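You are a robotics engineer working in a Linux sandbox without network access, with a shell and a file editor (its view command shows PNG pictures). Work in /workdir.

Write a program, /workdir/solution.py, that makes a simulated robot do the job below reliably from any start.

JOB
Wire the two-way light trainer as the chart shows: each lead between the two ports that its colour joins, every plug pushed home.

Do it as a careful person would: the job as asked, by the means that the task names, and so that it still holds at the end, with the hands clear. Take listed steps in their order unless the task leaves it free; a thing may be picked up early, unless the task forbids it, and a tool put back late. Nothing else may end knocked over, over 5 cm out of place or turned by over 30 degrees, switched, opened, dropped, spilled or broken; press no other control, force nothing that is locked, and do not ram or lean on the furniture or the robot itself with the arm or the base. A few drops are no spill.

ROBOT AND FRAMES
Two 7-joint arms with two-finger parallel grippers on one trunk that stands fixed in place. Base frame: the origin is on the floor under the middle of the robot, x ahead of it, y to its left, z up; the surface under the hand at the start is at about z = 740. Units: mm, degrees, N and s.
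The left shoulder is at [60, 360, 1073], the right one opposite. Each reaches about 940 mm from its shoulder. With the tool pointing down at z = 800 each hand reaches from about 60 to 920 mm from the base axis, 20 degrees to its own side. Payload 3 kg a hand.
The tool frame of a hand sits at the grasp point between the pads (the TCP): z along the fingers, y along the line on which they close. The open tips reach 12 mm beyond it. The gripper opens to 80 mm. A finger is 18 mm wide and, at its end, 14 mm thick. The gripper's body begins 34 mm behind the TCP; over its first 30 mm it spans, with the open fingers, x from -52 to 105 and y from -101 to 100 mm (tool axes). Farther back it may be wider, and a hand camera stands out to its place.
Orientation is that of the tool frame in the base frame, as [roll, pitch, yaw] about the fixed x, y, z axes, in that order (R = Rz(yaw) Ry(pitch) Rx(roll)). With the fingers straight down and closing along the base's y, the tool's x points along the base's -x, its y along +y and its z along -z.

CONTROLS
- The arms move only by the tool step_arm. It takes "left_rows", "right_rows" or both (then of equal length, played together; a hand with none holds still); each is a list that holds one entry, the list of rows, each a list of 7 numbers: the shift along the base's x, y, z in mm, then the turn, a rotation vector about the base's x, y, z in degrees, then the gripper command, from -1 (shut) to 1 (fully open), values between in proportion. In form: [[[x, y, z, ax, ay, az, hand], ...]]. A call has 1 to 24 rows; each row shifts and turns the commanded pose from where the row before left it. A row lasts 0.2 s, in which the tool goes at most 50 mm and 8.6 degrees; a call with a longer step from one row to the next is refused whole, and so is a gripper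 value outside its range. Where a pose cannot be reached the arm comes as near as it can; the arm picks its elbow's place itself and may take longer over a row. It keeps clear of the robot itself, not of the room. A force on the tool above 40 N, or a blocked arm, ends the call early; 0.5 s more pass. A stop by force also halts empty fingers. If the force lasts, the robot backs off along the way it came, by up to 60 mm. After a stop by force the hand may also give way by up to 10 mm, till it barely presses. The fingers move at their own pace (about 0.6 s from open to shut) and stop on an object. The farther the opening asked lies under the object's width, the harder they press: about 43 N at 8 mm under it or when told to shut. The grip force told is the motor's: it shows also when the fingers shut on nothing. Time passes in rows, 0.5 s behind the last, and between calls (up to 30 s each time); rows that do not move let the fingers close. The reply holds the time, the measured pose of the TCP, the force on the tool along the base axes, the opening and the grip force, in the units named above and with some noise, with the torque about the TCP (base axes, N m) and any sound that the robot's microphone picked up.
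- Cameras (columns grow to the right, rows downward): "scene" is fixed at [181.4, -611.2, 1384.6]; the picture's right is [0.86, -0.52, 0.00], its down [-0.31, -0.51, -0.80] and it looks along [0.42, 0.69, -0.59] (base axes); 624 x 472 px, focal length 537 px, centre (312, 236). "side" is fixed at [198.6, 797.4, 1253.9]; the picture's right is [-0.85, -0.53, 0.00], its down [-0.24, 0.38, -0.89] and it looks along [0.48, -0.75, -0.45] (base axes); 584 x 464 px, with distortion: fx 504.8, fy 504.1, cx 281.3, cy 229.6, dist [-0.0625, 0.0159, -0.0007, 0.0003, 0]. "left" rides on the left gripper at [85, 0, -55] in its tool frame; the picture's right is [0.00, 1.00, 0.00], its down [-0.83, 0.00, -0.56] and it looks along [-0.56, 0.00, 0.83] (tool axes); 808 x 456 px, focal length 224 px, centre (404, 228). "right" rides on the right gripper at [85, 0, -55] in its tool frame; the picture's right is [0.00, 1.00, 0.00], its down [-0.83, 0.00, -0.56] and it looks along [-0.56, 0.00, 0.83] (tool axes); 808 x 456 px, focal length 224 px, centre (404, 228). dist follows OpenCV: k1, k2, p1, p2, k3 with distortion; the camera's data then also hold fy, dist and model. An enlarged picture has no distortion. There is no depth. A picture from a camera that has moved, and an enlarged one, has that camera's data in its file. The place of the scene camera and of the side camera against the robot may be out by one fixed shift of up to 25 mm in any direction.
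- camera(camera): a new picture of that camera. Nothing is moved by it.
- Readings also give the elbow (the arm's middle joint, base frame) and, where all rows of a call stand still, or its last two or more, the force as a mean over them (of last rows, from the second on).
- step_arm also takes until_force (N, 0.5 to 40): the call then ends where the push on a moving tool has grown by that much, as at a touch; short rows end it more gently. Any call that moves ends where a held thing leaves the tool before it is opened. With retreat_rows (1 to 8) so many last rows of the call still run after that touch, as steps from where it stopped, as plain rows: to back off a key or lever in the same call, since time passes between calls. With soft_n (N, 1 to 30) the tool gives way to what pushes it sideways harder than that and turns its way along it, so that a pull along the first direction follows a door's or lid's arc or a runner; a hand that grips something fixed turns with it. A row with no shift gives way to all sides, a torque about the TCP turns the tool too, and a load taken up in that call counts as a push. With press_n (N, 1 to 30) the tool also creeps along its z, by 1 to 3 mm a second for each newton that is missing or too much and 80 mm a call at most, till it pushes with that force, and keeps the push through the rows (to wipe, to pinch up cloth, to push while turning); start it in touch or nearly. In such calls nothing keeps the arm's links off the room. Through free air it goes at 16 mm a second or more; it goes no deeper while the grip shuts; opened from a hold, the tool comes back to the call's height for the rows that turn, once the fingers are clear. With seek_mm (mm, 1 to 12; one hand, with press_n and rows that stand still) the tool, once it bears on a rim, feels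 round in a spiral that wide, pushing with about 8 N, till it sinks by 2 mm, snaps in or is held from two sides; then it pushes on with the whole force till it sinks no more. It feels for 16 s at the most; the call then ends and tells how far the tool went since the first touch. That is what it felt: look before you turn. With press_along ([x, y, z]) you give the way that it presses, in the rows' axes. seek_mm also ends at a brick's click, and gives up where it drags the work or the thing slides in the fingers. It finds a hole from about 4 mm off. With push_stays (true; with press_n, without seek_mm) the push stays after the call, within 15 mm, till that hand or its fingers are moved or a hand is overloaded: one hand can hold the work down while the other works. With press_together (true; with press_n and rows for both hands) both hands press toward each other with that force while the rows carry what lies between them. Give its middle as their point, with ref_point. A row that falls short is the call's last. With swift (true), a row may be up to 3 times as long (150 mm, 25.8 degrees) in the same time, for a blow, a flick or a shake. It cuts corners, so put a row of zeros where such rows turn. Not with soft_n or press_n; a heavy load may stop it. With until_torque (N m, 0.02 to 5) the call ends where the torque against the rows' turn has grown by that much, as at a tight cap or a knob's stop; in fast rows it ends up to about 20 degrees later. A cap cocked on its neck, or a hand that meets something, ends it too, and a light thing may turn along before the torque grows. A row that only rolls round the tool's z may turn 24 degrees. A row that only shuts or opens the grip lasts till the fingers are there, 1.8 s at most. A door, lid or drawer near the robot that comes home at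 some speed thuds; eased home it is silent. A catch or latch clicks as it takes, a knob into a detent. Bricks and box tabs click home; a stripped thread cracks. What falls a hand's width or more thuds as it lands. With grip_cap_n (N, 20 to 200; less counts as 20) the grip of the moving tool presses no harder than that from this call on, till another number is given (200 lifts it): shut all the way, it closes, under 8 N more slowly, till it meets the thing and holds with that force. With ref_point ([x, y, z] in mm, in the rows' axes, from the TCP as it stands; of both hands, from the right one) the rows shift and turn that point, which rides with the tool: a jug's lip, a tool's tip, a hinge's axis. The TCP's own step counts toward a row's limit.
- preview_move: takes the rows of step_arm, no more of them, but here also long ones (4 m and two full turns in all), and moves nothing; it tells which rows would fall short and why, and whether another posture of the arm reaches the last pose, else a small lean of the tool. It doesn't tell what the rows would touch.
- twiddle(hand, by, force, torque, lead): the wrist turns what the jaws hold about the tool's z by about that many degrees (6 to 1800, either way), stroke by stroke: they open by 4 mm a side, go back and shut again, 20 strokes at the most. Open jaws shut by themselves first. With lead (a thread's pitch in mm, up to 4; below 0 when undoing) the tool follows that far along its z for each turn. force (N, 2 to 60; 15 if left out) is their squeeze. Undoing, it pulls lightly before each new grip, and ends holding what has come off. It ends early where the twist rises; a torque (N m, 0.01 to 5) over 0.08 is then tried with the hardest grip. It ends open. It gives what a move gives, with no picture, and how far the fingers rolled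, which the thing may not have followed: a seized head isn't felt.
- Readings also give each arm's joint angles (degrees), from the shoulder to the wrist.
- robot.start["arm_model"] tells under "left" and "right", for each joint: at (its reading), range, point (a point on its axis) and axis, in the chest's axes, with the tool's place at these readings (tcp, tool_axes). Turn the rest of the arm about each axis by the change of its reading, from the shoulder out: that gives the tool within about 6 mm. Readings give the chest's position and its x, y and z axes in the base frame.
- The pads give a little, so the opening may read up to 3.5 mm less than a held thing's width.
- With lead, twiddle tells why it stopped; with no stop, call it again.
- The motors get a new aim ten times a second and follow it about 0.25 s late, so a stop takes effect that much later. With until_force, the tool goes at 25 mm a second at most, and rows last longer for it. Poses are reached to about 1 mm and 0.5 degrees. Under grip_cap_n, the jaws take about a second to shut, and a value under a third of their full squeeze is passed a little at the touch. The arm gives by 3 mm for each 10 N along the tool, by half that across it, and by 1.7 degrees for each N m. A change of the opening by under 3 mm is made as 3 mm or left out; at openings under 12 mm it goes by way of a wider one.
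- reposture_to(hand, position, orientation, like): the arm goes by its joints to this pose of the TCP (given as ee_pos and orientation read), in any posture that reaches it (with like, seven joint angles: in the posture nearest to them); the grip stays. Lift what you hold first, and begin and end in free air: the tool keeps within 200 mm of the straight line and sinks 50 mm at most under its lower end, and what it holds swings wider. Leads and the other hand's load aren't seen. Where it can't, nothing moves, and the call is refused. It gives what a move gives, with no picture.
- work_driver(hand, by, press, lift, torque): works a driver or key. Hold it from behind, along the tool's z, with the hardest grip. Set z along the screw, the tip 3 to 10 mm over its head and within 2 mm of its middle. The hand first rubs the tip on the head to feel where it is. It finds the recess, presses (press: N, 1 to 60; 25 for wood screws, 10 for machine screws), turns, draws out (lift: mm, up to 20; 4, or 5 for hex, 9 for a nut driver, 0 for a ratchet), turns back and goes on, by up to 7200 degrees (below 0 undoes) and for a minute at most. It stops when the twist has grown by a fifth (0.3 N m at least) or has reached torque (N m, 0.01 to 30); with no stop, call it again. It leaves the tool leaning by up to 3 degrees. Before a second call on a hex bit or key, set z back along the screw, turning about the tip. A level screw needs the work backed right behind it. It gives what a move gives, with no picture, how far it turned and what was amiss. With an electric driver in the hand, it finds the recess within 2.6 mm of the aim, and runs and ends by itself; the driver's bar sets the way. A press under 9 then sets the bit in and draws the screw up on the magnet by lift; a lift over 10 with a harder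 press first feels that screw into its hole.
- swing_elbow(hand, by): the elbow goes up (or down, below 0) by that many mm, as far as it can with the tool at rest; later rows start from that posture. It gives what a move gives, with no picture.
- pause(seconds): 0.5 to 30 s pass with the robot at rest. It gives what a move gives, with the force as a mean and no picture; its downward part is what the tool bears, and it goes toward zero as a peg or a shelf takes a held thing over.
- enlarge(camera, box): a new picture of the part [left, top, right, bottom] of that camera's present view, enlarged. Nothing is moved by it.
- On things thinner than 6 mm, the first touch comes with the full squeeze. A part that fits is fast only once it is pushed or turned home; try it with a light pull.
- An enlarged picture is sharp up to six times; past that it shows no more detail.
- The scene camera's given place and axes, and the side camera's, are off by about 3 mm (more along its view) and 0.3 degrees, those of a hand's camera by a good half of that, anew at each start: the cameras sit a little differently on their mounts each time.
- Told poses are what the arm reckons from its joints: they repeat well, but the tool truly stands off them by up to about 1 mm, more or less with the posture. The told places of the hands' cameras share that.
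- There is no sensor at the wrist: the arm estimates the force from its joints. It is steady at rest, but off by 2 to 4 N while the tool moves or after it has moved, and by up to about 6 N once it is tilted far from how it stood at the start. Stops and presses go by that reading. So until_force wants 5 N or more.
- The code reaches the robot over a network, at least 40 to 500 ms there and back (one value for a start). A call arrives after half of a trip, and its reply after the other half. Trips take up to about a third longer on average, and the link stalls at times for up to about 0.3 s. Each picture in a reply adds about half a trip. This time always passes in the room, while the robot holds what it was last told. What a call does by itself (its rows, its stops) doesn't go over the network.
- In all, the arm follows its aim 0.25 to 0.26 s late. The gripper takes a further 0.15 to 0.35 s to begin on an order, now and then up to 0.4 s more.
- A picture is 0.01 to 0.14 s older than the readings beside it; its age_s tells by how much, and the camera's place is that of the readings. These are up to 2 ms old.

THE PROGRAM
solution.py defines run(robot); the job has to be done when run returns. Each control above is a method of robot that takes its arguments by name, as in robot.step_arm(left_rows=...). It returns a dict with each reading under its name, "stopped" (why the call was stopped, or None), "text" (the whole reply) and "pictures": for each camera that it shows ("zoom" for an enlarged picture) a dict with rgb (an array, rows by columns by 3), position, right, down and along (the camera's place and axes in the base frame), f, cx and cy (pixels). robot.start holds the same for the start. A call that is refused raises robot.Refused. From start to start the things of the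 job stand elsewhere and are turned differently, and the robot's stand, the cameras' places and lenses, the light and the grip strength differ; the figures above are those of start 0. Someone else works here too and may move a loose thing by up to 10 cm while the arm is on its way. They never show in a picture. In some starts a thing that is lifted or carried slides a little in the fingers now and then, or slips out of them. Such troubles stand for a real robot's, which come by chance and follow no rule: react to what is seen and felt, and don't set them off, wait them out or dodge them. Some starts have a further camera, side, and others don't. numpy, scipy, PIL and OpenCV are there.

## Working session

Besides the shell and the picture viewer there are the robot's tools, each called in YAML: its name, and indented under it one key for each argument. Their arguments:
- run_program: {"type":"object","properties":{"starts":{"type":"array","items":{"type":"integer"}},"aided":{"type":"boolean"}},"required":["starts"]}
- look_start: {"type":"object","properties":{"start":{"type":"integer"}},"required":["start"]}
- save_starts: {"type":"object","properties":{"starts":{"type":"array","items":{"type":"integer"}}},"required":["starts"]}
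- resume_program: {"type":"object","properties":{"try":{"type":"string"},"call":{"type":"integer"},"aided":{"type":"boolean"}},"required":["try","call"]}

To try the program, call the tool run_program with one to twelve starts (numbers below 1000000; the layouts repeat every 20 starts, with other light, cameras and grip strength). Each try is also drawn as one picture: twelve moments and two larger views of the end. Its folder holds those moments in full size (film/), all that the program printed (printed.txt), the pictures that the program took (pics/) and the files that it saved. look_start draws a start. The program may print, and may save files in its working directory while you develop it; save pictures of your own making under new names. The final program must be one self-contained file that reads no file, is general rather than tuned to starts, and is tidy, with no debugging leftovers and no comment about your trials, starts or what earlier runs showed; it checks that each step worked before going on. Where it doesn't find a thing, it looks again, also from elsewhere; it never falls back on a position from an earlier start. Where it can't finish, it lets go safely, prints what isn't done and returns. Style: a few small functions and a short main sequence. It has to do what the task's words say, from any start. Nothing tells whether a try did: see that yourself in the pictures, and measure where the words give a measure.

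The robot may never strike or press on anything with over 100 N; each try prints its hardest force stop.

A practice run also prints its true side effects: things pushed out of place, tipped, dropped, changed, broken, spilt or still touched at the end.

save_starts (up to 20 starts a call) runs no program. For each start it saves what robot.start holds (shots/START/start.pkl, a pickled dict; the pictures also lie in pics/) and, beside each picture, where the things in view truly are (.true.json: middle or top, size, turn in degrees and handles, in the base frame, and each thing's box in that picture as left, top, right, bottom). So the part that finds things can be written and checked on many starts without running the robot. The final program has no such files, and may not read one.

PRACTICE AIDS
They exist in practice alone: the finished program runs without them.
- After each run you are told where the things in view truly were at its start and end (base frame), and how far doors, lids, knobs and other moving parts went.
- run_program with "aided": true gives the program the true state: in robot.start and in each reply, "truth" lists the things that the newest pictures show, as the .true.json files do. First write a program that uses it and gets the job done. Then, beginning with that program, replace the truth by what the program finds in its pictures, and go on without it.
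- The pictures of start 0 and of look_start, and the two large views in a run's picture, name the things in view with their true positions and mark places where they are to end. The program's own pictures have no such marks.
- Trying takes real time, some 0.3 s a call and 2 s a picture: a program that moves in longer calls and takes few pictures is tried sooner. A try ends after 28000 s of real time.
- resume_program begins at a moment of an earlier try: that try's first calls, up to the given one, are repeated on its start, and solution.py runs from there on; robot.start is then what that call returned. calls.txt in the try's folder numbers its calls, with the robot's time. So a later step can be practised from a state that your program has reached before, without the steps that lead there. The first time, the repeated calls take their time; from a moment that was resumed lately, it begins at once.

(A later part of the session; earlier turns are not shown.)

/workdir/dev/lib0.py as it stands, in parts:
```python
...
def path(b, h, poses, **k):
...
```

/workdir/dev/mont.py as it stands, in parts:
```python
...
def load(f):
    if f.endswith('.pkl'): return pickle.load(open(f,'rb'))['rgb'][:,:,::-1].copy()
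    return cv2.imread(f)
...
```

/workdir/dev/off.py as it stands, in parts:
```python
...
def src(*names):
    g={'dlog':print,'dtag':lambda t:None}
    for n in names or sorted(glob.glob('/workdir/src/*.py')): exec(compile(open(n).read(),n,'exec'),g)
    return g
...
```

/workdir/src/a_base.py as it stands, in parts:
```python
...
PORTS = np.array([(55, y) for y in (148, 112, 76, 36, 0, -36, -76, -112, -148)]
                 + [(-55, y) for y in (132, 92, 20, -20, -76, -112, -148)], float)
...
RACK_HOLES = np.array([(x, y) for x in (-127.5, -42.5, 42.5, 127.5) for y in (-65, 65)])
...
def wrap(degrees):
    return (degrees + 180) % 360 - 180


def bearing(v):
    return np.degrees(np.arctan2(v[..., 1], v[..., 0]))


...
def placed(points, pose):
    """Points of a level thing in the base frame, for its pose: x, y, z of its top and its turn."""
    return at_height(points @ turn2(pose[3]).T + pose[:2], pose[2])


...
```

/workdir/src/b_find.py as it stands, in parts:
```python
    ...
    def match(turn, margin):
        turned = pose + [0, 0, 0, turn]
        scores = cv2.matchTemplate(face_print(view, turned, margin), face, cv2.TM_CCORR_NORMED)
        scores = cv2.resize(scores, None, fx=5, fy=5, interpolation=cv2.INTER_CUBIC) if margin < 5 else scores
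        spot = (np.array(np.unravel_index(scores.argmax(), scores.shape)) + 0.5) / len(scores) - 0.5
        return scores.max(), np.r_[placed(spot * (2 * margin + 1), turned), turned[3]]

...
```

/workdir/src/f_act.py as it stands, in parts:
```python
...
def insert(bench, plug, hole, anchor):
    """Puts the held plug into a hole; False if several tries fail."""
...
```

```bash
cd /workdir && cat src/e_survey.py src/c_plug.py
```

```text
# ---------------------------------------------------------------- the survey

def park(hand):
    spot = np.array([430.0, hand.side * 430.0, 1060.0])
    if np.linalg.norm(hand.pos - spot) > 20:
        hand.travel(spot, 0.0)


def call_up(bench, hand):
    """Gets the other hand out of this one's way."""
    for other in bench.hands:
        if other is not hand:
            park(other)


def glimpse_trainer(robot, hands):
    """The trainer's rough pose, from where the hands are or from higher up."""
    def views():
        for hand in hands:
            yield View(robot.start['pictures'][hand.name])
        for x, hand in itertools.product((480.0, 620.0), hands):
            hand.travel(np.array([x, hand.side * 120.0, 1080.0]), 0.0, 10.0)
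            yield hand.look()
            park(hand)

    for view in views():
        pose = search_trainer(view, TABLE_Z + PANEL_HEIGHT)
        if pose is not None:
            return pose
    raise Trouble('the trainer was not found')


def measure_trainer(hand, pose):
    """Looks at the trainer from several sides, which gives how the camera sits, its pose and the print on its face."""
    target = pose[:3] + [-20, 45 * hand.side, 0]
    sightings = []
    for turn, lean in ((0, -18), (50, 15), (110, -5), (165, 18)):
        dtag('cal')
        view = hand.look_from(target, -hand.side * turn, lean, 250, 330)
        rough = search_trainer(view, pose[2])
        if rough is not None:
            sightings.append((view, *sight_ports(view, rough)))
            hand.white = panel_white(view, rough)
    sightings = [sighting for sighting in sightings if len(sighting[1]) >= 6]
    if len(sightings) < 3:
        raise Trouble('the trainer was not seen clearly')
    hand.mount, pose, error = calibrate(sightings, pose)
    dlog('cal', hand.name, hand.mount, pose, error, [len(s[1]) for s in sightings])
    if error > 0.8:
        raise Trouble('the views of the trainer do not agree')
    return pose, [face_print(View(view.picture, hand.mount), pose) for view, _, _ in sightings]


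def survey_rack(hand, trainer):
    """The pose of the rack on this hand's side, and the tint of each of its leads."""
    near = trainer[:3] + [40, 300 * hand.side, RACK_HEIGHT - PANEL_HEIGHT]
    for distance in (320, 420, 320, 360):
        dtag('rack')
        view = hand.look_from(near, -hand.side * 90, 20, distance, 300)
        rack = find_rack(view, near)
        if rack is not None and (np.abs(rack[:2] - near[:2]) < (90, 45)).all():
            colours = [plug_colour(view, foot) for foot in placed(RACK_HOLES, rack)]
            if np.isfinite(colours).all():
                return rack, tint(np.reshape(colours, (-1, 2, 3)).mean(axis=1), hand.white)
        near = near if rack is None else rack[:3]
    raise Trouble('the %s rack was not found' % hand.name)


def read_chart(hand, trainer):
    """The chart's pose, the pairs of ports that it joins, and each pair's tint."""
    pose = None
    for aside, yaw, lean in ((0, 0, -27), (-110, 0, -20), (110, -20, -24), (0, 20, -24), (0, 0, -33)):
        dtag('chart')
        guess = trainer[:3] + [310, aside, 50] if pose is None else pose[:3]
        pose, tints = find_chart(hand.look_from(guess, yaw, lean, 400, 480 if pose is None else 360), guess)
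        pairs = None if tints is None else pair_up(tints)
        if pairs:
            return pose, pairs, np.array([tints[list(pair)].mean(axis=0) for pair in pairs])
    raise Trouble('the chart could not be read')


def survey(robot, hands):
    trainer = glimpse_trainer(robot, hands)
    prints, racks, tints = [], [], []
    park(hands[1])
    for hand in hands:
        pose, seen = measure_trainer(hand, trainer)
        trainer, prints = (pose if hand is hands[0] else (trainer + pose) / 2), prints + seen
        if hand is hands[0]:
            chart, pairs, inks = read_chart(hand, trainer)
        rack, rack_tints = survey_rack(hand, trainer)
        racks.append(rack)
        tints.extend(rack_tints)
        park(hand)
    apart = np.linalg.norm(inks[:, None] - np.array(tints), axis=-1)
    leads = [Lead(pairs[pair], (len(PORTS) + 2 * row, len(PORTS) + 2 * row + 1), tints[row])
             for pair, row in zip(*linear_sum_assignment(apart ** 2))]
    dlog('leads', np.array([(min(lead.holes) - 16) // 2 for lead in leads]), pairs, apart[linear_sum_assignment(apart ** 2)])
    return Bench(hands, trainer, np.median(prints, axis=0), racks, chart, leads)


def look_again(bench):
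    """Finds the trainer and the racks anew."""
    for side, hand in enumerate(bench.hands):
        call_up(bench, hand)
        dtag('again')
        bench.track(hand.look_from(bench.trainer[:3], 0, 5, 330, 420), 120)
        bench.racks[side] = survey_rack(hand, bench.trainer)[0]


# ---------------------------------------------------------------- a plug's pose from its outline

PIN = 18.0          # the pin's length; a plug's foot is where the pin leaves its barrel
BARREL = 32.0
GRIP_HEIGHT = 29.0  # the grasp point above the foot
PIVOT = np.array([0.0, 0.0, 6.0])  # about where a plug swings between the pads, in the hand's frame


def contour(start, end, count):
    """Points of a plug's outline and their neighbours, as (height above foot, radius, angle)."""
    steps = (np.arange(count)[:, None] + 0.5) / count
    points = np.stack([np.add(start, np.subtract(end, start) * (steps + k * 0.01)) for k in (0, 1)])
    return np.concatenate([points, points * [1, 1, -1]], axis=1)


FOOT_LINE = np.concatenate([contour((0, 6, 0), (0, 6, 86), 9), contour((0, 6, 86), (4, 6, 86), 3),
                            contour((6, 5.5, 86), (13, 5.5, 86), 5)], axis=1)
SIDE_LINE = contour((13, 5.5, 86), (28, 5.5, 86), 8)
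PORT_LINE = contour((0, PORT_RADIUS, 0), (0, PORT_RADIUS, 110), 11)
TIP_LINE = np.concatenate([contour((-18, 0.6, 0), (-18, 0.6, 32), 1), contour((-18, 0.6, 32), (-16, 2, 32), 2),
                           contour((-16, 2, 32), (-16, 2, 88), 3), contour((-16, 2, 88), (-14, 2, 88), 2)], axis=1)
PIN_LINE = contour((-15, 2, 88), (-11, 2, 88), 4)
PAST_LINE = contour((-23, 2, 88), (-19.5, 2, 88), 4)
STILL = (0, 1)


def edge_map(view, blur):
    """Per pixel, the tensor of the colour contrast across any direction."""
    grey = view.rgb.mean(axis=2)
    smooth = cv2.GaussianBlur(2.2 * view.rgb - 1.2 * grey[..., None], (0, 0), blur)
    level = cv2.GaussianBlur(grey, (0, 0), 6 * blur)[..., None] + 25
    down, right = (g * blur / level for g in np.gradient(smooth, axis=(0, 1)))
    return np.dstack([(right * right).mean(axis=2), (right * down).mean(axis=2), (down * down).mean(axis=2)])


def still_edges(views, blur):
    """The edges that all the views have in common."""
    maps = np.array([edge_map(view, blur) for view in views])
    weakest = (maps[..., 0] + maps[..., 2]).argmin(axis=0)
    return np.take_along_axis(maps, weakest[None, ..., None], axis=0)[0]


def trace(view, line, foot, axis):
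    """Pixels and normals of an outline for plugs with the given feet and axes."""
    foot, axis = np.broadcast_arrays(foot, axis)
    across = unit(np.cross(axis, view.origin - foot))
    frame = np.stack([axis, np.cross(across, axis), across], axis=-2)
    height, radius, angle = line.reshape(-1, 3).T
    local = np.c_[height, radius * np.cos(np.radians(angle)), radius * np.sin(np.radians(angle))]
    pixels, beside = np.split(view.project(foot[..., None, :] + local @ frame), 2, axis=-2)
    return pixels, unit(beside - pixels)[..., ::-1] * [1, -1]


def edge_strength(view, edges, line, foot, axis, half=0.08):
    """For each point of an outline, how well it lies on an edge: 0 to 1, and a half at the contrast `half`."""
    pixels, normals = trace(view, line, foot, axis)
    xx, xy, yy = np.moveaxis(np.nan_to_num(view.read(pixels, edges)), -1, 0)
    nx, ny = np.moveaxis(normals, -1, 0)
    contrast = np.sqrt(np.maximum(xx * nx * nx + 2 * xy * nx * ny + yy * ny * ny, 0))
    return contrast / (contrast + half)


def edge_score(view, edges, line, foot, axis):
    return edge_strength(view, edges, line, foot, axis).mean(axis=-1)


def find_standing_plug(view, foot):
    """Foot, axis and quality of the plug that stands near that place."""
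    edges = edge_map(view, 1.8)
    q = np.zeros(4)
    for ranges in (((7, 0.4), (7, 0.4), STILL, STILL), ((0.8, 0.2), (0.8, 0.2), (0.09, 0.015), (0.09, 0.015))):
        trials = q + lattice(*ranges)
        feet, axes = foot + at_height(trials[:, :2], 0), unit(at_height(trials[:, 2:], 1))
        score = edge_score(view, edges, FOOT_LINE, feet, axes) + 0.3 * edge_score(view, edges, SIDE_LINE, feet, axes)
        best = score.argmax()
        q = trials[best]
    return feet[best], axes[best], score[best] / 1.3


def seat_gap(view, port):
    """How far the foot of the plug in that port stands above it; None if the view does not show that."""
    edges = edge_map(view, 1.0)
    places = port + at_height(lattice((1.6, 0.2), (1.6, 0.2)), 0)
    gaps = np.arange(-0.4, 9, 0.2)
    rim = edge_score(view, edges, PORT_LINE, places, UP)
    foot = edge_score(view, edges, FOOT_LINE, places + gaps[:, None, None] * UP, UP)
    gap, place = np.unravel_index((foot + rim).argmax(), foot.shape)
    dlog('gap', gaps[gap], foot[gap, place], rim[place], places[place] - port)
    return gaps[gap] if min(foot[gap, place], rim[place]) > 0.45 else None


def swung(swing):
    """In a hand's frame: the axis of a plug whose tip is swung towards the camera, and its side that faces it."""
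    cos, sin = np.cos(np.radians(swing)), np.sin(np.radians(swing))
    return np.stack([-sin, 0 * sin, -cos], axis=-1), np.stack([cos, 0 * sin, -sin], axis=-1)


class HeldPlugFit:
    """Fits a plug's pose between the fingers, in the hand's frame, given where it was last known to be.

    The views are of the same part of the hand's picture, so the plug stands still in them.
    A pose is the nearest point of the foot's rim, which the picture pins best (across the view,
    along it and along the closing line), the swing and a small lean towards one finger.
    """

    def __init__(self, views, foot, swing):
        self.view = views[-1]
        self.coarse, self.fine = still_edges(views, 2.2), still_edges(views, 1.2)
        self.each = [edge_map(view, 1.2) for view in views]
        axis, front = swung(swing)
        self.arm = (PIVOT - foot) @ axis
        self.pivot, self.rim = foot + self.arm * axis, foot + 6 * front
        sight = unit(self.rim - self.view.origin)
        self.shifts = np.array([unit(np.cross([0, 1, 0], sight)), sight, [0, 1, 0]])
        self.best = np.array([0, 0, 0, swing, 0.0])
        self.quality = self.fit_barrel()
        self.pin_quality = self.fit_pin()
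        self.fit_distance()
        self.foot, axis = self.pose(self.best)
        self.tip, self.swing = self.foot - PIN * axis, self.best[3]

    def pose(self, q):
        axis, front = swung(q[..., 3])
        return self.rim + q[..., :3] @ self.shifts - 6 * front, unit(axis + np.radians(q[..., 4:]) * [0, 1, 0])

    def oddness(self, foot, axis):
        """How unlikely a pose is: a plug swings between the pads easily, but seldom slides."""
        slide = ((self.pivot - foot) * axis).sum(axis=-1) - self.arm
        aside = np.cross(self.pivot - foot, axis)[..., 1]
        return np.log1p(slide ** 2) + 1.5 * np.log1p((aside / 2.5) ** 2)

    def improve(self, score, *ranges):
        return self.choose(score, self.best + lattice(*ranges))

    def choose(self, score, trials):
        scores = score(*self.pose(trials))
        self.best = trials[scores.argmax()]
        return scores.max()

    def outline(self, edges, doubt=0.0):
        return lambda foot, axis: edge_score(self.view, edges, FOOT_LINE, foot, axis) - doubt * self.oddness(foot, axis)

    def fit_barrel(self):
        trials = lattice((16, 0.4), (21, 3), (1.6, 0.4), (16, 8), STILL)
        reach = self.rim + trials[:, :3] @ self.shifts - self.pivot
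        length = np.maximum(np.hypot(reach[:, 0], reach[:, 2]), 6)
        trials[:, 3] += np.degrees(np.arctan2(reach[:, 0], reach[:, 2]) - np.arcsin(6 / length))
        self.choose(self.outline(self.coarse, 0.008), trials[(abs(length - self.arm) < 14) & (abs(trials[:, 3] - 10) < 56)])
        self.improve(self.outline(self.coarse, 0.008), (0.6, 0.2), (4, 1), (0.4, 0.2), (9, 3), (2, 2))
        return self.improve(self.outline(self.fine), (0.2, 0.05), (2, 0.5), (0.2, 0.05), (2, 2), STILL)

    def fit_pin(self):
        def score(foot, axis):
            tip, side, past = (np.array([edge_strength(self.view, edges, line, foot, axis, 0.03) for edges in self.each])
                               for line in (TIP_LINE, PIN_LINE, PAST_LINE))
            common = np.sqrt(tip.mean(axis=0) * tip.min(axis=0)).mean(axis=-1)
            ends = side.mean(axis=0).mean(axis=-1) - past.min(axis=0).mean(axis=-1)
            return common + 0.4 * ends + 0.5 * self.outline(self.coarse, 0.04)(foot, axis)

        self.improve(score, STILL, STILL, STILL, (20, 0.5), (3, 0.75))
        self.improve(self.outline(self.fine), (0.3, 0.05), (1, 0.5), (0.3, 0.05), STILL, STILL)
        return self.improve(score, STILL, STILL, STILL, (2, 0.25), (1, 0.25))

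    def fit_distance(self):
        """The barrel's width tells its distance only roughly, so the likelier pose along the line of sight is taken."""
        steps = np.arange(-8, 8.01, 0.1)
        trials = self.best + steps[:, None] * np.r_[unit(self.shifts @ (self.pose(self.best)[0] - self.view.origin)), 0, 0]
        self.choose(lambda foot, axis: -self.oddness(foot, axis) - (steps / 3.5) ** 2, trials)
```

```bash
cd /workdir && cat dev/summ.py dev/plan_test.py dev/rec.py && python3 dev/summ.py 025_start32 | cut -c1-220 | tail -22
```

```text
# compact per-move summary of runs; only odd moves unless -a
import sys,re; sys.path.insert(0,'/workdir/dev')
from off import *
SH='SL SN SE LN LE LL U1 U2 UC FI FO MI MO D1 D2 DC'.split()+['r']*16
def short(n): return {'SUPPLY L':'brn','SUPPLY N':'blu','SUPPLY E':'grn','LAMP L':'pur','UPSTAIRS L1':'blk','UPSTAIRS L2':'yel','FUSE OUT':'red','METER OUT':'ora'}.get(n.split(' - ')[0],n)
ALL='-a' in sys.argv
for run in [os.path.basename(d) for a in sys.argv[1:] if a!='-a' for d in sorted(glob.glob(f'/workdir/runs/{a}*' if len(a)==3 else f'/workdir/runs/{a}'),key=lambda d:int(d.split('start')[1]))]:
    rows=[]; C=calls(run); tail=[]; looks=0
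    for l in open(f'/workdir/runs/{run}/log.txt'):
        m=re.match(r'\[(\d+) ([\d.]+)\] (\S+) ?(.*)',l)
        if not m: continue
        i,t,k,r=m.groups(); n=[float(x) for x in re.findall(r'-?\d+\.?\d*',r)]; add=''; odd=True
        if k=='MOVE':
            q=re.match(r'(.*) (left|right) \[(.*?)\] \[(.*?)\]',r); h=[int(x) for x in q[3].split()]
            rows.append([f"{i} {short(q[1])} {q[2][0]} {SH[h[0]]}>{SH[h[1]]} {[int(float(x)) for x in q[4].split()][:4]}".replace(', ',','),False,0]); continue
        elif k=='stand' and (np.hypot(*n[:2])>4 or n[5]<.45 or r.strip().endswith('False')): add=f' stand{n[:2]}q{n[5]}{r.split()[-1][0]}'
        elif k=='grip' and not 10<n[0]<12: add=f' grip{n[0]}'
        elif k=='fit':
            bad=r[0]=='F' or abs(n[0])>6 or np.linalg.norm(n[1:4])>4
            add=f' f({n[0]:.0f}°,{np.linalg.norm(n[1:4]):.0f}mm,q{n[4]:.2f}'+('' if r[0]=='T' else '!')+')' if bad or ALL else ''; odd=r[0]=='F' or abs(n[0])>10
        elif k=='port' and (r[0]=='F' or np.hypot(*n[:2])>2): add=' noport' if r[0]=='F' else f' port{np.hypot(*n[:2]):.0f}'; odd=False
        elif k=='follow' and n[-1]<.25: add=f' follow{n[-1]}'
        elif k=='enter' and n[0]<=1: add=f' MISS{n[0]:.1f}'
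        elif k=='push':
            w=r.split(); g=w[1]; sn=w[-1]=='True'; ok=(g!='none' and float(g)<.9) or (g=='none' and sn)
            add=f' p{n[0]:.0f}/{g[:3] if g!="none" else "-"}'+('s' if sn else '')+('' if ok else 'x'); odd=False; rows[-1][2]+=not ok
        elif k=='note' and r.startswith('caught'): add=f' caught@{i}[{n[0]:.0f},{n[1]:.0f},{n[2]:.0f}]'
        elif k=='note' and r.startswith('upright'): add=f' UPRIGHT{n[0]:.0f}'
        elif k=='straight': add=' str'; odd=False
        elif k=='audit':
            tail.append(f'audit@{i} {r} views {looks}'); looks=0
        elif k=='looked': looks+=1
        elif k=='!!' and 'the force on the tool changed by as much' in r: continue
        elif k in('!!','note'): add=f' <{i} {r[:70]}>'
        elif k=='Traceback': add=' EXC'
        if add:
            if not rows: rows.append(['survey',False,0])
            rows[-1][0]+=add; rows[-1][1]|=odd
    print('==',run,len(rows),'moves, wiggled',sum(r[2]>0 for r in rows),f't={t}',*[f'[{i} {c[3]} {c[2]["heard"]}]' for i,c in enumerate(C) if c[2].get('heard') not in(None,'snap') and not(c[3]=='pull' and c[2]['heard']=='pop')])
    for r in rows:
        if ALL or r[1] or r[2]>1: print(' ',r[0])
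    for r in tail: print(' ',r)
import sys,time,json; sys.path.insert(0,'dev')
from off import *
g=src(); globals().update(g); costs=[]; g['dlog']=lambda *a:costs.append(np.round(a[1:],1))
L=pickle.load(open('dev/layouts.pkl','rb'))
class R: start=pickle.load(open('shots/0/start.pkl','rb'))
hands=[Hand(R,n) for n in('left','right')]
W=dict(red=(10,11),green=(2,4),black=(6,13),brown=(0,9),blue=(1,3),orange=(12,15),purple=(5,8),yellow=(7,14))
SH='SL SN SE LN LE LL U1 U2 UC FI FO MI MO D1 D2 DC'.split()+['r']*16
def bench(s):
    l=L[s]; leads=[Lead(p,(16+2*i,17+2*i),n) for i,(n,p) in enumerate(W.items())]
    return Bench(hands,l['trainer'],None,[np.array([l['x0']+127.5,l['yc']+k*300,762,0]) for k in(1,-1)],np.r_[l['chart'][:3],np.degrees(l['chart'][3]),30,0],leads)
def hook(P,m):
    out=[]
    for hole,yaw in((m.source,m.pick_yaw),(m.target,m.place_yaw)):
        pts=P.holes[hole]+GRIP_HEIGHT*UP+np.array([0,.5,1])[:,None]*RUN_UP*(0.75*UP-heading(yaw))
        gap,above=P.gaps_to_arches(pts+NOSE@tool_axes(yaw,m.lean)); out.append((ramp(gap,65,25)*ramp(above,-10,20)).max())
    return max(out)
if __name__=='__main__':
  for s in map(int,sys.argv[2:]):
    b=bench(s); t0=time.time(); out=[]; n=0; H=0
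    O=best_order(b); tot=costs[-1]
    for lead,goal in O:
        P=Planner(b,lead)
        c,M=P.walk(goal,lead.twist); costs.append(c); lead.twist=M[-1].twist if M else 0
        n+=len(M); lead.holes=goal; H+=sum(hook(P,m) for m in M)
        ask=lambda m,h,y:wrap(bearing(P.holes[m.anchor]-P.holes[h])-y)
        if sys.argv[1]=='v': out.append(f'\n  {lead.colour} {costs[-1]-4*len(M):.1f}: '+' | '.join(f'{m.hand.name[0]} {SH[m.source]}>{SH[m.target]} y{m.pick_yaw:.0f}>{m.place_yaw:.0f} a{ask(m,m.source,m.pick_yaw):.0f}>{ask(m,m.target,m.place_yaw):.0f} l{m.lean:.0f} s{m.swing:.0f} t{m.twist:.0f} h{hook(P,m):.1f}' for m in M))
        else: out.append(f'{lead.colour[:3]}{len(M)}:{costs[-1]-4*len(M):.1f}')
    print(s,n,tot,f'{time.time()-t0:.0f}s hook {H:.1f}',*out,flush=True)


# ---- development recorder
import pickle as _pickle, time as _time
class _Rec:
    def __init__(self, robot):
        self._r = robot; self.Refused = robot.Refused; self.start = robot.start; self.calls = []; self.tag = ''
        self.calls.append(('start', {}, self._slim(robot.start), ''))
    def _slim(self, r):
        r = dict(r); r['pictures'] = {c: {k: v for k, v in p.items() if k != 'rgb'} for c, p in r.get('pictures', {}).items()}
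        return r
    def __getattr__(self, name):
        f = getattr(self._r, name)
        def call(**k):
            r = f(**k); self.calls.append((name, k, self._slim(r), self.tag))
            if name == 'step_arm':
                odd = [l for l in r['text'].splitlines() if l.split(':')[0] not in r and 'snap' not in l]
                if odd or (r['stopped'] and 'until_force' not in k): dlog('!!', self.tag, r['stopped'], odd)
            return r
        return call
_LOG = []
_REC = [None]
def dlog(*a):
    s = ' '.join(np.array2string(x, precision=2, suppress_small=True, max_line_width=999) if isinstance(x, np.ndarray) else (f'{x:.2f}' if isinstance(x, (float, np.floating)) else str(x)) for x in a)
    r = _REC[0]
    clock = next((c[2]['clock'] for c in reversed(r.calls) if 'clock' in c[2]), 0) if r else 0
    _LOG.append(f'[{len(r.calls) - 1 if r else 0} {clock}] ' + s)
def dtag(t):
    if _REC[0]: _REC[0].tag = t
_run = run
def run(robot):
    r = _REC[0] = _Rec(robot); _LOG.clear()
    try:
        _run(r)
    except Exception:
        import traceback; dlog(traceback.format_exc()); print(traceback.format_exc().splitlines()[-1])
    finally:
        _pickle.dump(r.calls, open('calls.pkl', 'wb')); open('log.txt', 'w').write('\n'.join(_LOG) + '\n')
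== 025_start32 21 moves, wiggled 1 t=1482.9
  275 blk r FI>U1 [-58,128,4,229] follow0.15 port3 p18/-0.s
  352 brn l r>FI [-195,-27,24,131] str grip12.6 f(4°,5mm,q0.59) port2 f(8°,2mm,q0.57) MISS0.7 UPRIGHT-1 f(5°,4mm,q0.59) port2 MISS-2.9 f(6°,2mm,q0.36!) port2 f(-34°,26mm,q0.45!) f(-19°,15mm,q0.35!) p23/-x <408 trouble th
  490 ora r r>MO [166,-68,4,-215] str stand[-2.0, 1.2]q0.65F <501 trouble the plug was not seen where it was>
  audit@594 [] [] views 3
```

```bash
cd /workdir && cat src/b_find.py
```

```text
# ---------------------------------------------------------------- the trainer

def find_discs(view, low, high, z):
    """Middles of the dark discs of a port's size on the level z."""
    grey = view.from_above(low, high, z).mean(axis=2)
    seen = ndimage.minimum_filter(np.isfinite(grey), 23)
    grey = np.nan_to_num(grey)
    radius = np.hypot(*np.mgrid[-12:13, -12:13])
    mask = ((radius > 3.5) & (radius < 11.5)).astype(np.float32)
    pattern = np.clip((radius - PORT_RADIUS) / 2, -0.5, 0.5)
    pattern = ((pattern - np.average(pattern, weights=mask)) * mask).astype(np.float32)
    mean = cv2.filter2D(grey, -1, mask / mask.sum())
    spread = np.maximum(cv2.filter2D(grey ** 2, -1, mask / mask.sum()) - mean ** 2, 0)
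    spread += 4 + (0.05 * mean) ** 2
    score = seen * cv2.filter2D(grey, -1, pattern) / np.sqrt(spread * mask.sum() * (pattern ** 2).sum())
    return np.argwhere((score == ndimage.maximum_filter(score, 11)) & (score > 0.6)) + np.asarray(low)


def match_ports(spots, scales=(0.97, 1.03), max_turn=1.0, slack=4.0):
    """The best fit of the port pattern to the spots: score, middle, and scale and turn as one number."""
    model, found = PORTS @ [1, 1j], spots @ [1, 1j]
    a, b = np.nonzero(np.triu(np.abs(model[:, None] - model) > 100))
    i, j = np.nonzero(~np.eye(len(found), dtype=bool))
    ratio = (found[j] - found[i])[:, None] / (model[b] - model[a])
    pair, ports = np.nonzero((np.abs(ratio) > scales[0]) & (np.abs(ratio) < scales[1])
                             & (np.abs(np.angle(ratio)) < max_turn))
    if not len(pair):
        return 0, None, None
    ratio = ratio[pair, ports]
    middle = found[i[pair]] - ratio * model[a[ports]]
    laid = middle[:, None] + ratio[:, None] * model
    miss = cKDTree(spots).query(np.stack([laid.real, laid.imag], axis=-1))[0] / np.abs(ratio)[:, None]
    score = (1 - np.minimum(miss / slack, 1) ** 2).sum(axis=1)
    best = score.argmax()
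    return score[best], middle[best], ratio[best]


def measure_port(view, place, least=22):
    """The pixel of the middle of the port within 3 mm of `place`; None unless `least` of 36 points of its rim show."""
    angles = np.linspace(0, 2 * np.pi, 36, endpoint=False)
    spokes = np.c_[np.cos(angles), np.sin(angles), 0 * angles]
    radii = np.arange(3.5, 11.6, 0.2)
    place = np.array(place, float)
    for _ in range(2):
        grey = view.sample(place + spokes[:, None] * radii[:, None]).mean(axis=2)
        rise = ndimage.gaussian_filter1d(np.log(np.nan_to_num(grey, nan=0) + 10), 2, axis=1, order=1)
        peak = rise[:, 1:-1].argmax(axis=1) + 1
        before, top, after = (rise[np.arange(len(peak)), peak + k] for k in (-1, 0, 1))
        edge = radii[peak] + 0.1 * np.clip((before - after) / (before - 2 * top + after - 1e-9), -1, 1)
        clear = (top > 0.025) & np.isfinite(grey).all(axis=1)
        if clear.sum() < 20:
            return None
        fit = least_squares(lambda q: (spokes[:, :2] @ q[:2] + q[2] - edge)[clear], [0, 0, PORT_RADIUS],
                            loss='cauchy', f_scale=0.2)
        place[:2] += fit.x[:2]
    if (np.abs(fit.fun) < 0.35).sum() < least or abs(fit.x[2] - PORT_RADIUS) > 0.6:
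        return None
    return view.project(place)


def sight_ports(view, pose):
    """Which ports the view shows, and at which pixels."""
    pixels = {i: measure_port(view, place) for i, place in enumerate(placed(PORTS, pose))}
    seen = [i for i, pixel in pixels.items() if pixel is not None]
    return seen, np.array([pixels[i] for i in seen]).reshape(-1, 2)


def search_trainer(view, z):
    """The trainer's rough pose, from anywhere in the view; None if it is not there."""
    low, high = view.origin[:2] - 450, view.origin[:2] + 450
    score, middle, ratio = match_ports(find_discs(view, low, high, z))
    return np.array([middle.real, middle.imag, z, np.angle(ratio)]) if score > 7.5 else None


def calibrate(sightings, pose):
    """One camera's mounting error and the trainer's pose, from views taken from several sides."""
    def misses(q):
        out = [q[:3] / 6, q[3:6] / 0.6, [(q[8] - pose[2]) / 15]]
        for view, seen, pixels in sightings:
            places = placed(PORTS, q[6:])[seen]
            out.append((View(view.picture, q[:6], False).on_level(pixels, q[8]) - places)[:, :2].ravel())
        return np.concatenate(out)

    fit = least_squares(misses, np.r_[np.zeros(6), pose], loss='soft_l1')
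    return fit.x[:6], fit.x[6:], np.std(fit.fun[7:])


def face_print(view, pose, margin=0):
    """The lines and letters on the trainer's face as a map in its frame, if it stood at that pose."""
    grid = np.mgrid[[slice(low - margin, high + margin + 1) for low, high in FACE]].transpose(1, 2, 0)
    grey = np.log(view.sample(placed(grid, pose)).mean(axis=2) + 15)
    return np.clip(np.nan_to_num(cv2.GaussianBlur(grey, (0, 0), 2.5) - cv2.GaussianBlur(grey, (0, 0), 0.8)), -0.1, 0.1)


def follow_trainer(view, face, pose, reach):
    """The trainer's pose within `reach` mm of that one, by the print on its face; None if it is not seen there."""
    def match(turn, margin):
        turned = pose + [0, 0, 0, turn]
        scores = cv2.matchTemplate(face_print(view, turned, margin), face, cv2.TM_CCORR_NORMED)
        scores = cv2.resize(scores, None, fx=5, fy=5, interpolation=cv2.INTER_CUBIC) if margin < 5 else scores
        spot = (np.array(np.unravel_index(scores.argmax(), scores.shape)) + 0.5) / len(scores) - 0.5
        return scores.max(), np.r_[placed(spot * (2 * margin + 1), turned), turned[3]]

    for margin, turns in ((reach, lattice((reach / 250, 0.015))), (4, lattice((0.012, 0.002)))):
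        score, pose = max((match(turn, margin) for turn in turns[:, 0]), key=lambda found: found[0])
    dlog('follow', pose, score)
    return pose if score > 0.14 else None


def panel_white(view, pose):
    """The colour that the trainer's face has in this camera."""
    return np.nanmedian(view.sample(placed(lattice((90, 6), (150, 6)), pose)), axis=0)


# ---------------------------------------------------------------- the racks and the chart

def find_rack(view, near):
    """The pose of the wooden rack that lies near that point; None if there is none."""
    warmth = np.log(cv2.GaussianBlur(view.rgb, (0, 0), 1) + 8) @ np.float32([1, 0, -1])
    along = np.linspace(-0.9, 0.9, 10)
    rim = np.array([p for end in (-1, 1) for t in along for p in ((t, end), (end, t))])
    outward = np.trunc(rim)
    best = np.array([near[0], near[1], 0.0])
    for gap, ranges in ((7, ((130, 6), (100, 6), (0.4, 0.04))), (3, ((6, 1), (6, 1), (0.04, 0.008))),
                        (1.5, ((1.5, 0.25), (1.5, 0.25), (0.008, 0.002)))):
        trials = best + lattice(*ranges)
        steps = 0
        for side in (-1, 1):
            points = (rim * RACK_SIZE / 2 + side * gap * outward) @ [1, 1j]
            points = (trials[:, :2] @ [1, 1j])[:, None] + np.exp(1j * trials[:, 2:]) * points
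            steps = steps - side * view.sample(at_height(np.dstack([points.real, points.imag]), near[2]), warmth)
        score = np.clip(np.nan_to_num(steps), -0.2, 0.6).mean(axis=1)
        best = trials[score.argmax()]
    dlog('rack', best, score.max())
    return np.array([best[0], best[1], near[2], best[2]]) if score.max() > 0.17 else None


def plug_colour(view, foot):
    """The colour of the plug that stands with its foot there."""
    points = foot + lattice((2, 2), (2, 2), (10, 2)) + 18 * UP
    return np.median(view.sample(points), axis=0)


def chart_dots(pose):
    """The chart's dots in the base frame, for the place of their middle and the sheet's three angles."""
    flat = CHART_SCALE * np.c_[0 * PORTS[:, 0], PORTS[:, 1], PORTS[:, 0]]
    return pose[:3] + Rot.from_euler('ZYX', pose[3:], degrees=True).apply(flat)


def find_chart(view, guess):
    """The chart's pose and the tints of its dots.  The tints are None unless every dot is seen."""
    pitch = view.f / np.linalg.norm(guess - view.origin) * CHART_SCALE  # pixels for a mm of the trainer
    radius = 6.5 * pitch
    ink = cv2.GaussianBlur(np.log(view.rgb.min(axis=2) + 10), (0, 0), 1)
    ink = cv2.morphologyEx(ink, cv2.MORPH_CLOSE,
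                           cv2.getStructuringElement(cv2.MORPH_ELLIPSE, (2 * int(0.6 * radius) + 1,) * 2))
    blob = cv2.GaussianBlur(ink, (0, 0), 1.2 * radius) - cv2.GaussianBlur(ink, (0, 0), 0.6 * radius)
    spots = np.argwhere((blob == ndimage.maximum_filter(blob, int(2 * radius))) & (blob > 0.1)) + 0.5
    score, middle, ratio = match_ports(spots, (0.7 * pitch, 1.4 * pitch), max_turn=0.3, slack=14)
    if score < 11:
        return None, None
    laid, spots = middle + ratio * (PORTS @ [1, 1j]), spots[:, ::-1]
    pixels, pose = np.c_[laid.imag, laid.real], np.r_[guess, 0, 30, 0]
    for _ in range(2):
        found = spots[cKDTree(spots).query(pixels)[1]]
        pose = least_squares(lambda q: (view.project(chart_dots(q)) - found).ravel(), pose, loss='soft_l1').x
        pixels = view.project(chart_dots(pose))
    dlog('chart', score, pose, np.abs(pixels - found).max())
    if np.abs(pixels - found).max() > 0.4 * radius:
        return pose, None
    colours = np.median(view.read(pixels[:, None] + lattice((0.4, 0.2), (0.4, 0.2)) * radius), axis=1)
    paper = np.percentile(view.read(pixels[:, None] + lattice((3, 0.5), (3, 0.5)) * radius), 75, axis=1)
    return pose, tint(colours, paper)


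def pair_up(tints):
    """Pairs the chart's dots by colour; None if that is in doubt."""
    apart = np.linalg.norm(tints[:, None] - tints, axis=-1) + 99 * np.eye(len(tints))
    mate = apart.argmin(axis=1)
    if (mate[mate] != np.arange(len(mate))).any():
        return None
    return [(dot, int(other)) for dot, other in enumerate(mate) if dot < other]
```

```bash
cd /workdir && cat dev/off.py dev/show.py && cat > dev/risk.py <<'E'
# table of grasps / releases against span
import sys,re; sys.path.insert(0,'/workdir/dev')
from off import *
g=src(); globals().update(g)
L=pickle.load(open('dev/layouts.pkl','rb'))
def holes(s):
    l=L[s%20]; return np.concatenate([placed(PORTS,l['trainer'])]+[placed(RACK_HOLES,np.array([l['x0']+127.5,l['yc']+k*300,762,0])) for k in(1,-1)])
def moves(runs):
  for run in [os.path.basename(d) for a in runs for d in sorted(glob.glob(f'/workdir/runs/{a}*'))]:
    s=int(run.split('start')[1]); H=holes(s); M=[]
    for l in open(f'/workdir/runs/{run}/log.txt'):
        m=re.match(r'\[(\d+) ([\d.]+)\] (\S+) ?(.*)',l)
        if not m: continue
        i,t,k,r=m.groups(); n=[float(x) for x in re.findall(r'-?\d+\.?\d*',r)]
        if k=='MOVE':
            q=re.match(r'(.*) (left|right) \[(.*?)\] \[(.*?)\]',r); h=[int(x) for x in q[3].split()]; v=[float(x) for x in q[4].split()]
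            if h[0]==h[1]: break
            M.append(dict(run=run,i=int(i),name=q[1],hand=q[2],h=h,v=v,s0=np.linalg.norm((H[h[0]]-H[h[2]])[:2]),s1=np.linalg.norm((H[h[1]]-H[h[2]])[:2]),
              a0=wrap(bearing(H[h[2]]-H[h[0]])-v[0]),a1=wrap(bearing(H[h[2]]-H[h[1]])-v[1]),caught=0,grip=None,tight=0,trouble=0))
        elif M and k=='grip': M[-1]['grip']=n; M[-1]['gi']=int(i)
        elif M and k=='note':
            for w in('caught','tight','trouble'): M[-1][w]+=r.startswith(w)
    yield from M
if __name__=='__main__':
  M=list(moves(sys.argv[1:])); print(len(M))
  for kind,f in(('first',lambda m:m['h'][0]>15 and m['h'][2]>15),('second',lambda m:m['h'][0]>15 and m['h'][2]<16),('port',lambda m:m['h'][0]<16)):
    for lo,hi in((0,100),(100,120),(120,140),(140,165),(165,200)):
        S=[m for m in M if f(m) and lo<=m['s0']<hi and m['grip']]
        if S: print(kind,lo,hi,len(S),'oddwidth',sum(not 10<m['grip'][0]<12 for m in S),'caught',sum(m['caught']>0 for m in S),'tight',sum(m['tight']>0 for m in S),'|askew|',np.round(np.percentile([abs(m['a0']) for m in S],[50,90])))
  for lo,hi in((0,85),(85,100),(100,120),(120,140),(140,165),(165,200)):
        S=[m for m in M if lo<=m['s1']<hi and m['grip']]
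        if S: print('release',lo,hi,len(S),'caught',sum(m['caught']>0 for m in S))
  for m in M:
    if m['caught'] or m['tight'] or (m['grip'] and not 10<m['grip'][0]<12): print(m['run'][2:3],m['run'][9:],m['i'],m['h'],m['v'],'span %.0f>%.0f ask %.0f>%.0f'%(m['s0'],m['s1'],m['a0'],m['a1']),m['grip'] and m['grip'][0],'c',m['caught'],'t',m['tight'])
E
OMP_NUM_THREADS=1 python3 dev/risk.py 022 025
```

```text
import pickle,glob,cv2,numpy as np,sys,os
np.set_printoptions(precision=2,suppress=True,linewidth=200)
def src(*names):
    g={'dlog':print,'dtag':lambda t:None}
    for n in names or sorted(glob.glob('/workdir/src/*.py')): exec(compile(open(n).read(),n,'exec'),g)
    return g
def calls(run): return pickle.load(open(f'/workdir/runs/{run}/calls.pkl','rb'))
def pics(run,tag=None):
    """(index, hand, tag, picture, reply, last move reply)"""
    out=[]; last=None
    files=sorted((f for f in glob.glob(f'/workdir/runs/{run}/pics/*.png') if not os.path.basename(f).startswith('000_')),key=lambda f:int(os.path.basename(f).split('_')[0]))
    C=calls(run); idx=[i for i,c in enumerate(C) if c[0] in('camera','enlarge')]; files=dict(zip(idx[::-1],files[::-1]))
    for i,(name,k,r,t) in enumerate(C):
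        if 'left_ee_pos' in r and name not in('camera','enlarge'): last=r
        if name in('camera','enlarge') and (tag is None or t.startswith(tag)):
            c,p=next(iter(r['pictures'].items())); p=dict(p)
            f=files[i]; assert f.endswith(c+'.png')
            if not os.path.exists(f): continue
            p['rgb']=cv2.imread(f)[:,:,::-1].copy()
            out.append((i,k['camera'],t,p,r,last))
    return out
# show.py cols width run:tag@index|index ...  (nearest picture to that call)
import sys; sys.path.insert(0,'/workdir/dev')
from off import *; from mont import mont
if os.path.exists('/workdir/tmp/a.jpg'): os.remove('/workdir/tmp/a.jpg')
ims=[]; cache={}
for a in sys.argv[3:]:
    if ':' in a: run,a=a.split(':')
    P=cache.setdefault(run,None) or pics(run); cache[run]=P
    t,i=a.split('@') if '@' in a else (None,a)
    p=min([p for p in P if t in(None,p[2])] or P,key=lambda p:abs(p[0]-int(i)))
    im=p[3]['rgb'][:,:,::-1].copy(); cv2.putText(im,f'{run[4:]} {p[0]} {p[2]}',(4,22),0,.8,(0,255,255),2); ims.append(im)
mont(ims,int(sys.argv[1]),int(sys.argv[2]),out='/workdir/tmp/a.jpg',gamma=.7)
347
first 120 140 143 oddwidth 0 caught 8 tight 0 |askew| [ 8. 14.]
second 0 100 17 oddwidth 0 caught 2 tight 1 |askew| [23. 37.]
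second 100 120 20 oddwidth 0 caught 2 tight 0 |askew| [24. 30.]
second 120 140 29 oddwidth 5 caught 2 tight 1 |askew| [24. 36.]
second 140 165 45 oddwidth 0 caught 2 tight 0 |askew| [20. 31.]
second 165 200 35 oddwidth 0 caught 0 tight 0 |askew| [25. 48.]
port 100 120 8 oddwidth 0 caught 0 tight 0 |askew| [34. 39.]
port 120 140 10 oddwidth 0 caught 0 tight 0 |askew| [13. 20.]
port 140 165 25 oddwidth 0 caught 0 tight 0 |askew| [13. 23.]
port 165 200 9 oddwidth 0 caught 0 tight 0 |askew| [14. 41.]
release 0 85 58 caught 2
release 85 100 13 caught 3
release 100 120 103 caught 6
release 120 140 53 caught 5
release 140 165 70 caught 0
release 165 200 44 caught 0
2 0 517 [26, 15, 27] [92.0, -61.0, 4.0, -140.0, -0.0] span 130>136 ask -2>11 11.2 c 1 t 0
2 9 419 [28, 8, 29] [104.0, 221.0, 4.0, 188.0, 0.0] span 130>103 ask -14>58 11.2 c 1 t 0
2 9 509 [26, 15, 27] [105.0, -39.0, 4.0, -156.0, -0.0] span 130>95 ask -15>-26 11.1 c 1 t 0
5 17 420 [27, 12, 15] [157.0, -67.0, 4.0, -212.0, -200.0] span 123>128 ask -36>-22 10.8 c 3 t 0
5 21 467 [16, 11, 10] [-112.0, 41.0, 4.0, 171.0, 189.0] span 118>72 ask 26>42 11.0 c 4 t 0
5 30 278 [28, 8, 29] [99.0, 213.0, 4.0, 183.0, 0.0] span 130>96 ask -9>61 11.4 c 1 t 0
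5 30 367 [22, 9, 0] [-132.0, 26.0, 11.0, 137.0, 116.0] span 106>111 ask 0>-22 11.4 c 1 t 0
5 31 398 [26, 15, 27] [93.0, -45.0, 4.0, -148.0, -0.0] span 130>132 ask -3>-13 11.4 c 1 t 0
5 32 352 [22, 9, 0] [-195.0, -27.0, 24.0, 131.0, 95.0] span 132>111 ask 67>31 12.6 c 0 t 0
5 33 408 [26, 15, 27] [93.0, -48.0, 4.0, -136.0, -0.0] span 130>129 ask -3>3 11.4 c 1 t 0
5 33 488 [22, 9, 0] [-141.0, 24.0, 4.0, 142.0, 119.0] span 153>111 ask 1>-22 11.1 c 3 t 0
5 34 372 [28, 8, 29] [83.0, 209.0, 4.0, 181.0, 0.0] span 130>92 ask 7>61 11.4 c 1 t 0
5 34 507 [29, 5, 8] [58.0, 218.0, 4.0, 183.0, 206.0] span 92>112 ask 32>56 11.4 c 2 t 1
5 35 214 [31, 14, 7] [141.0, -4.0, 11.0, -108.0, -72.0] span 133>110 ask -24>11 11.0 c 8 t 2
5 35 280 [31, 14, 7] [81.0, -16.0, -4.0, -109.0, -120.0] span 133>110 ask 36>23 0.0 c 0 t 0
5 35 302 [31, 14, 7] [189.0, 8.0, 18.0, -108.0, -36.0] span 133>110 ask -72>-1 0.0 c 0 t 0
5 35 325 [31, 14, 7] [129.0, -4.0, 11.0, -108.0, -84.0] span 133>110 ask -12>11 0.0 c 0 t 0
5 35 345 [31, 14, 7] [81.0, -16.0, -4.0, -108.0, -120.0] span 133>110 ask 36>23 0.0 c 0 t 0
5 36 314 [28, 8, 29] [98.0, 187.0, 4.0, 185.0, 0.0] span 130>63 ask -8>91 11.4 c 5 t 0
5 38 219 [20, 10, 0] [-96.0, 42.0, 4.0, 127.0, 116.0] span 98>123 ask -6>-17 11.5 c 1 t 0
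5 38 488 [22, 9, 0] [-153.0, 33.0, 4.0, 144.0, 102.0] span 142>111 ask 16>-27 11.3 c 1 t 0
```

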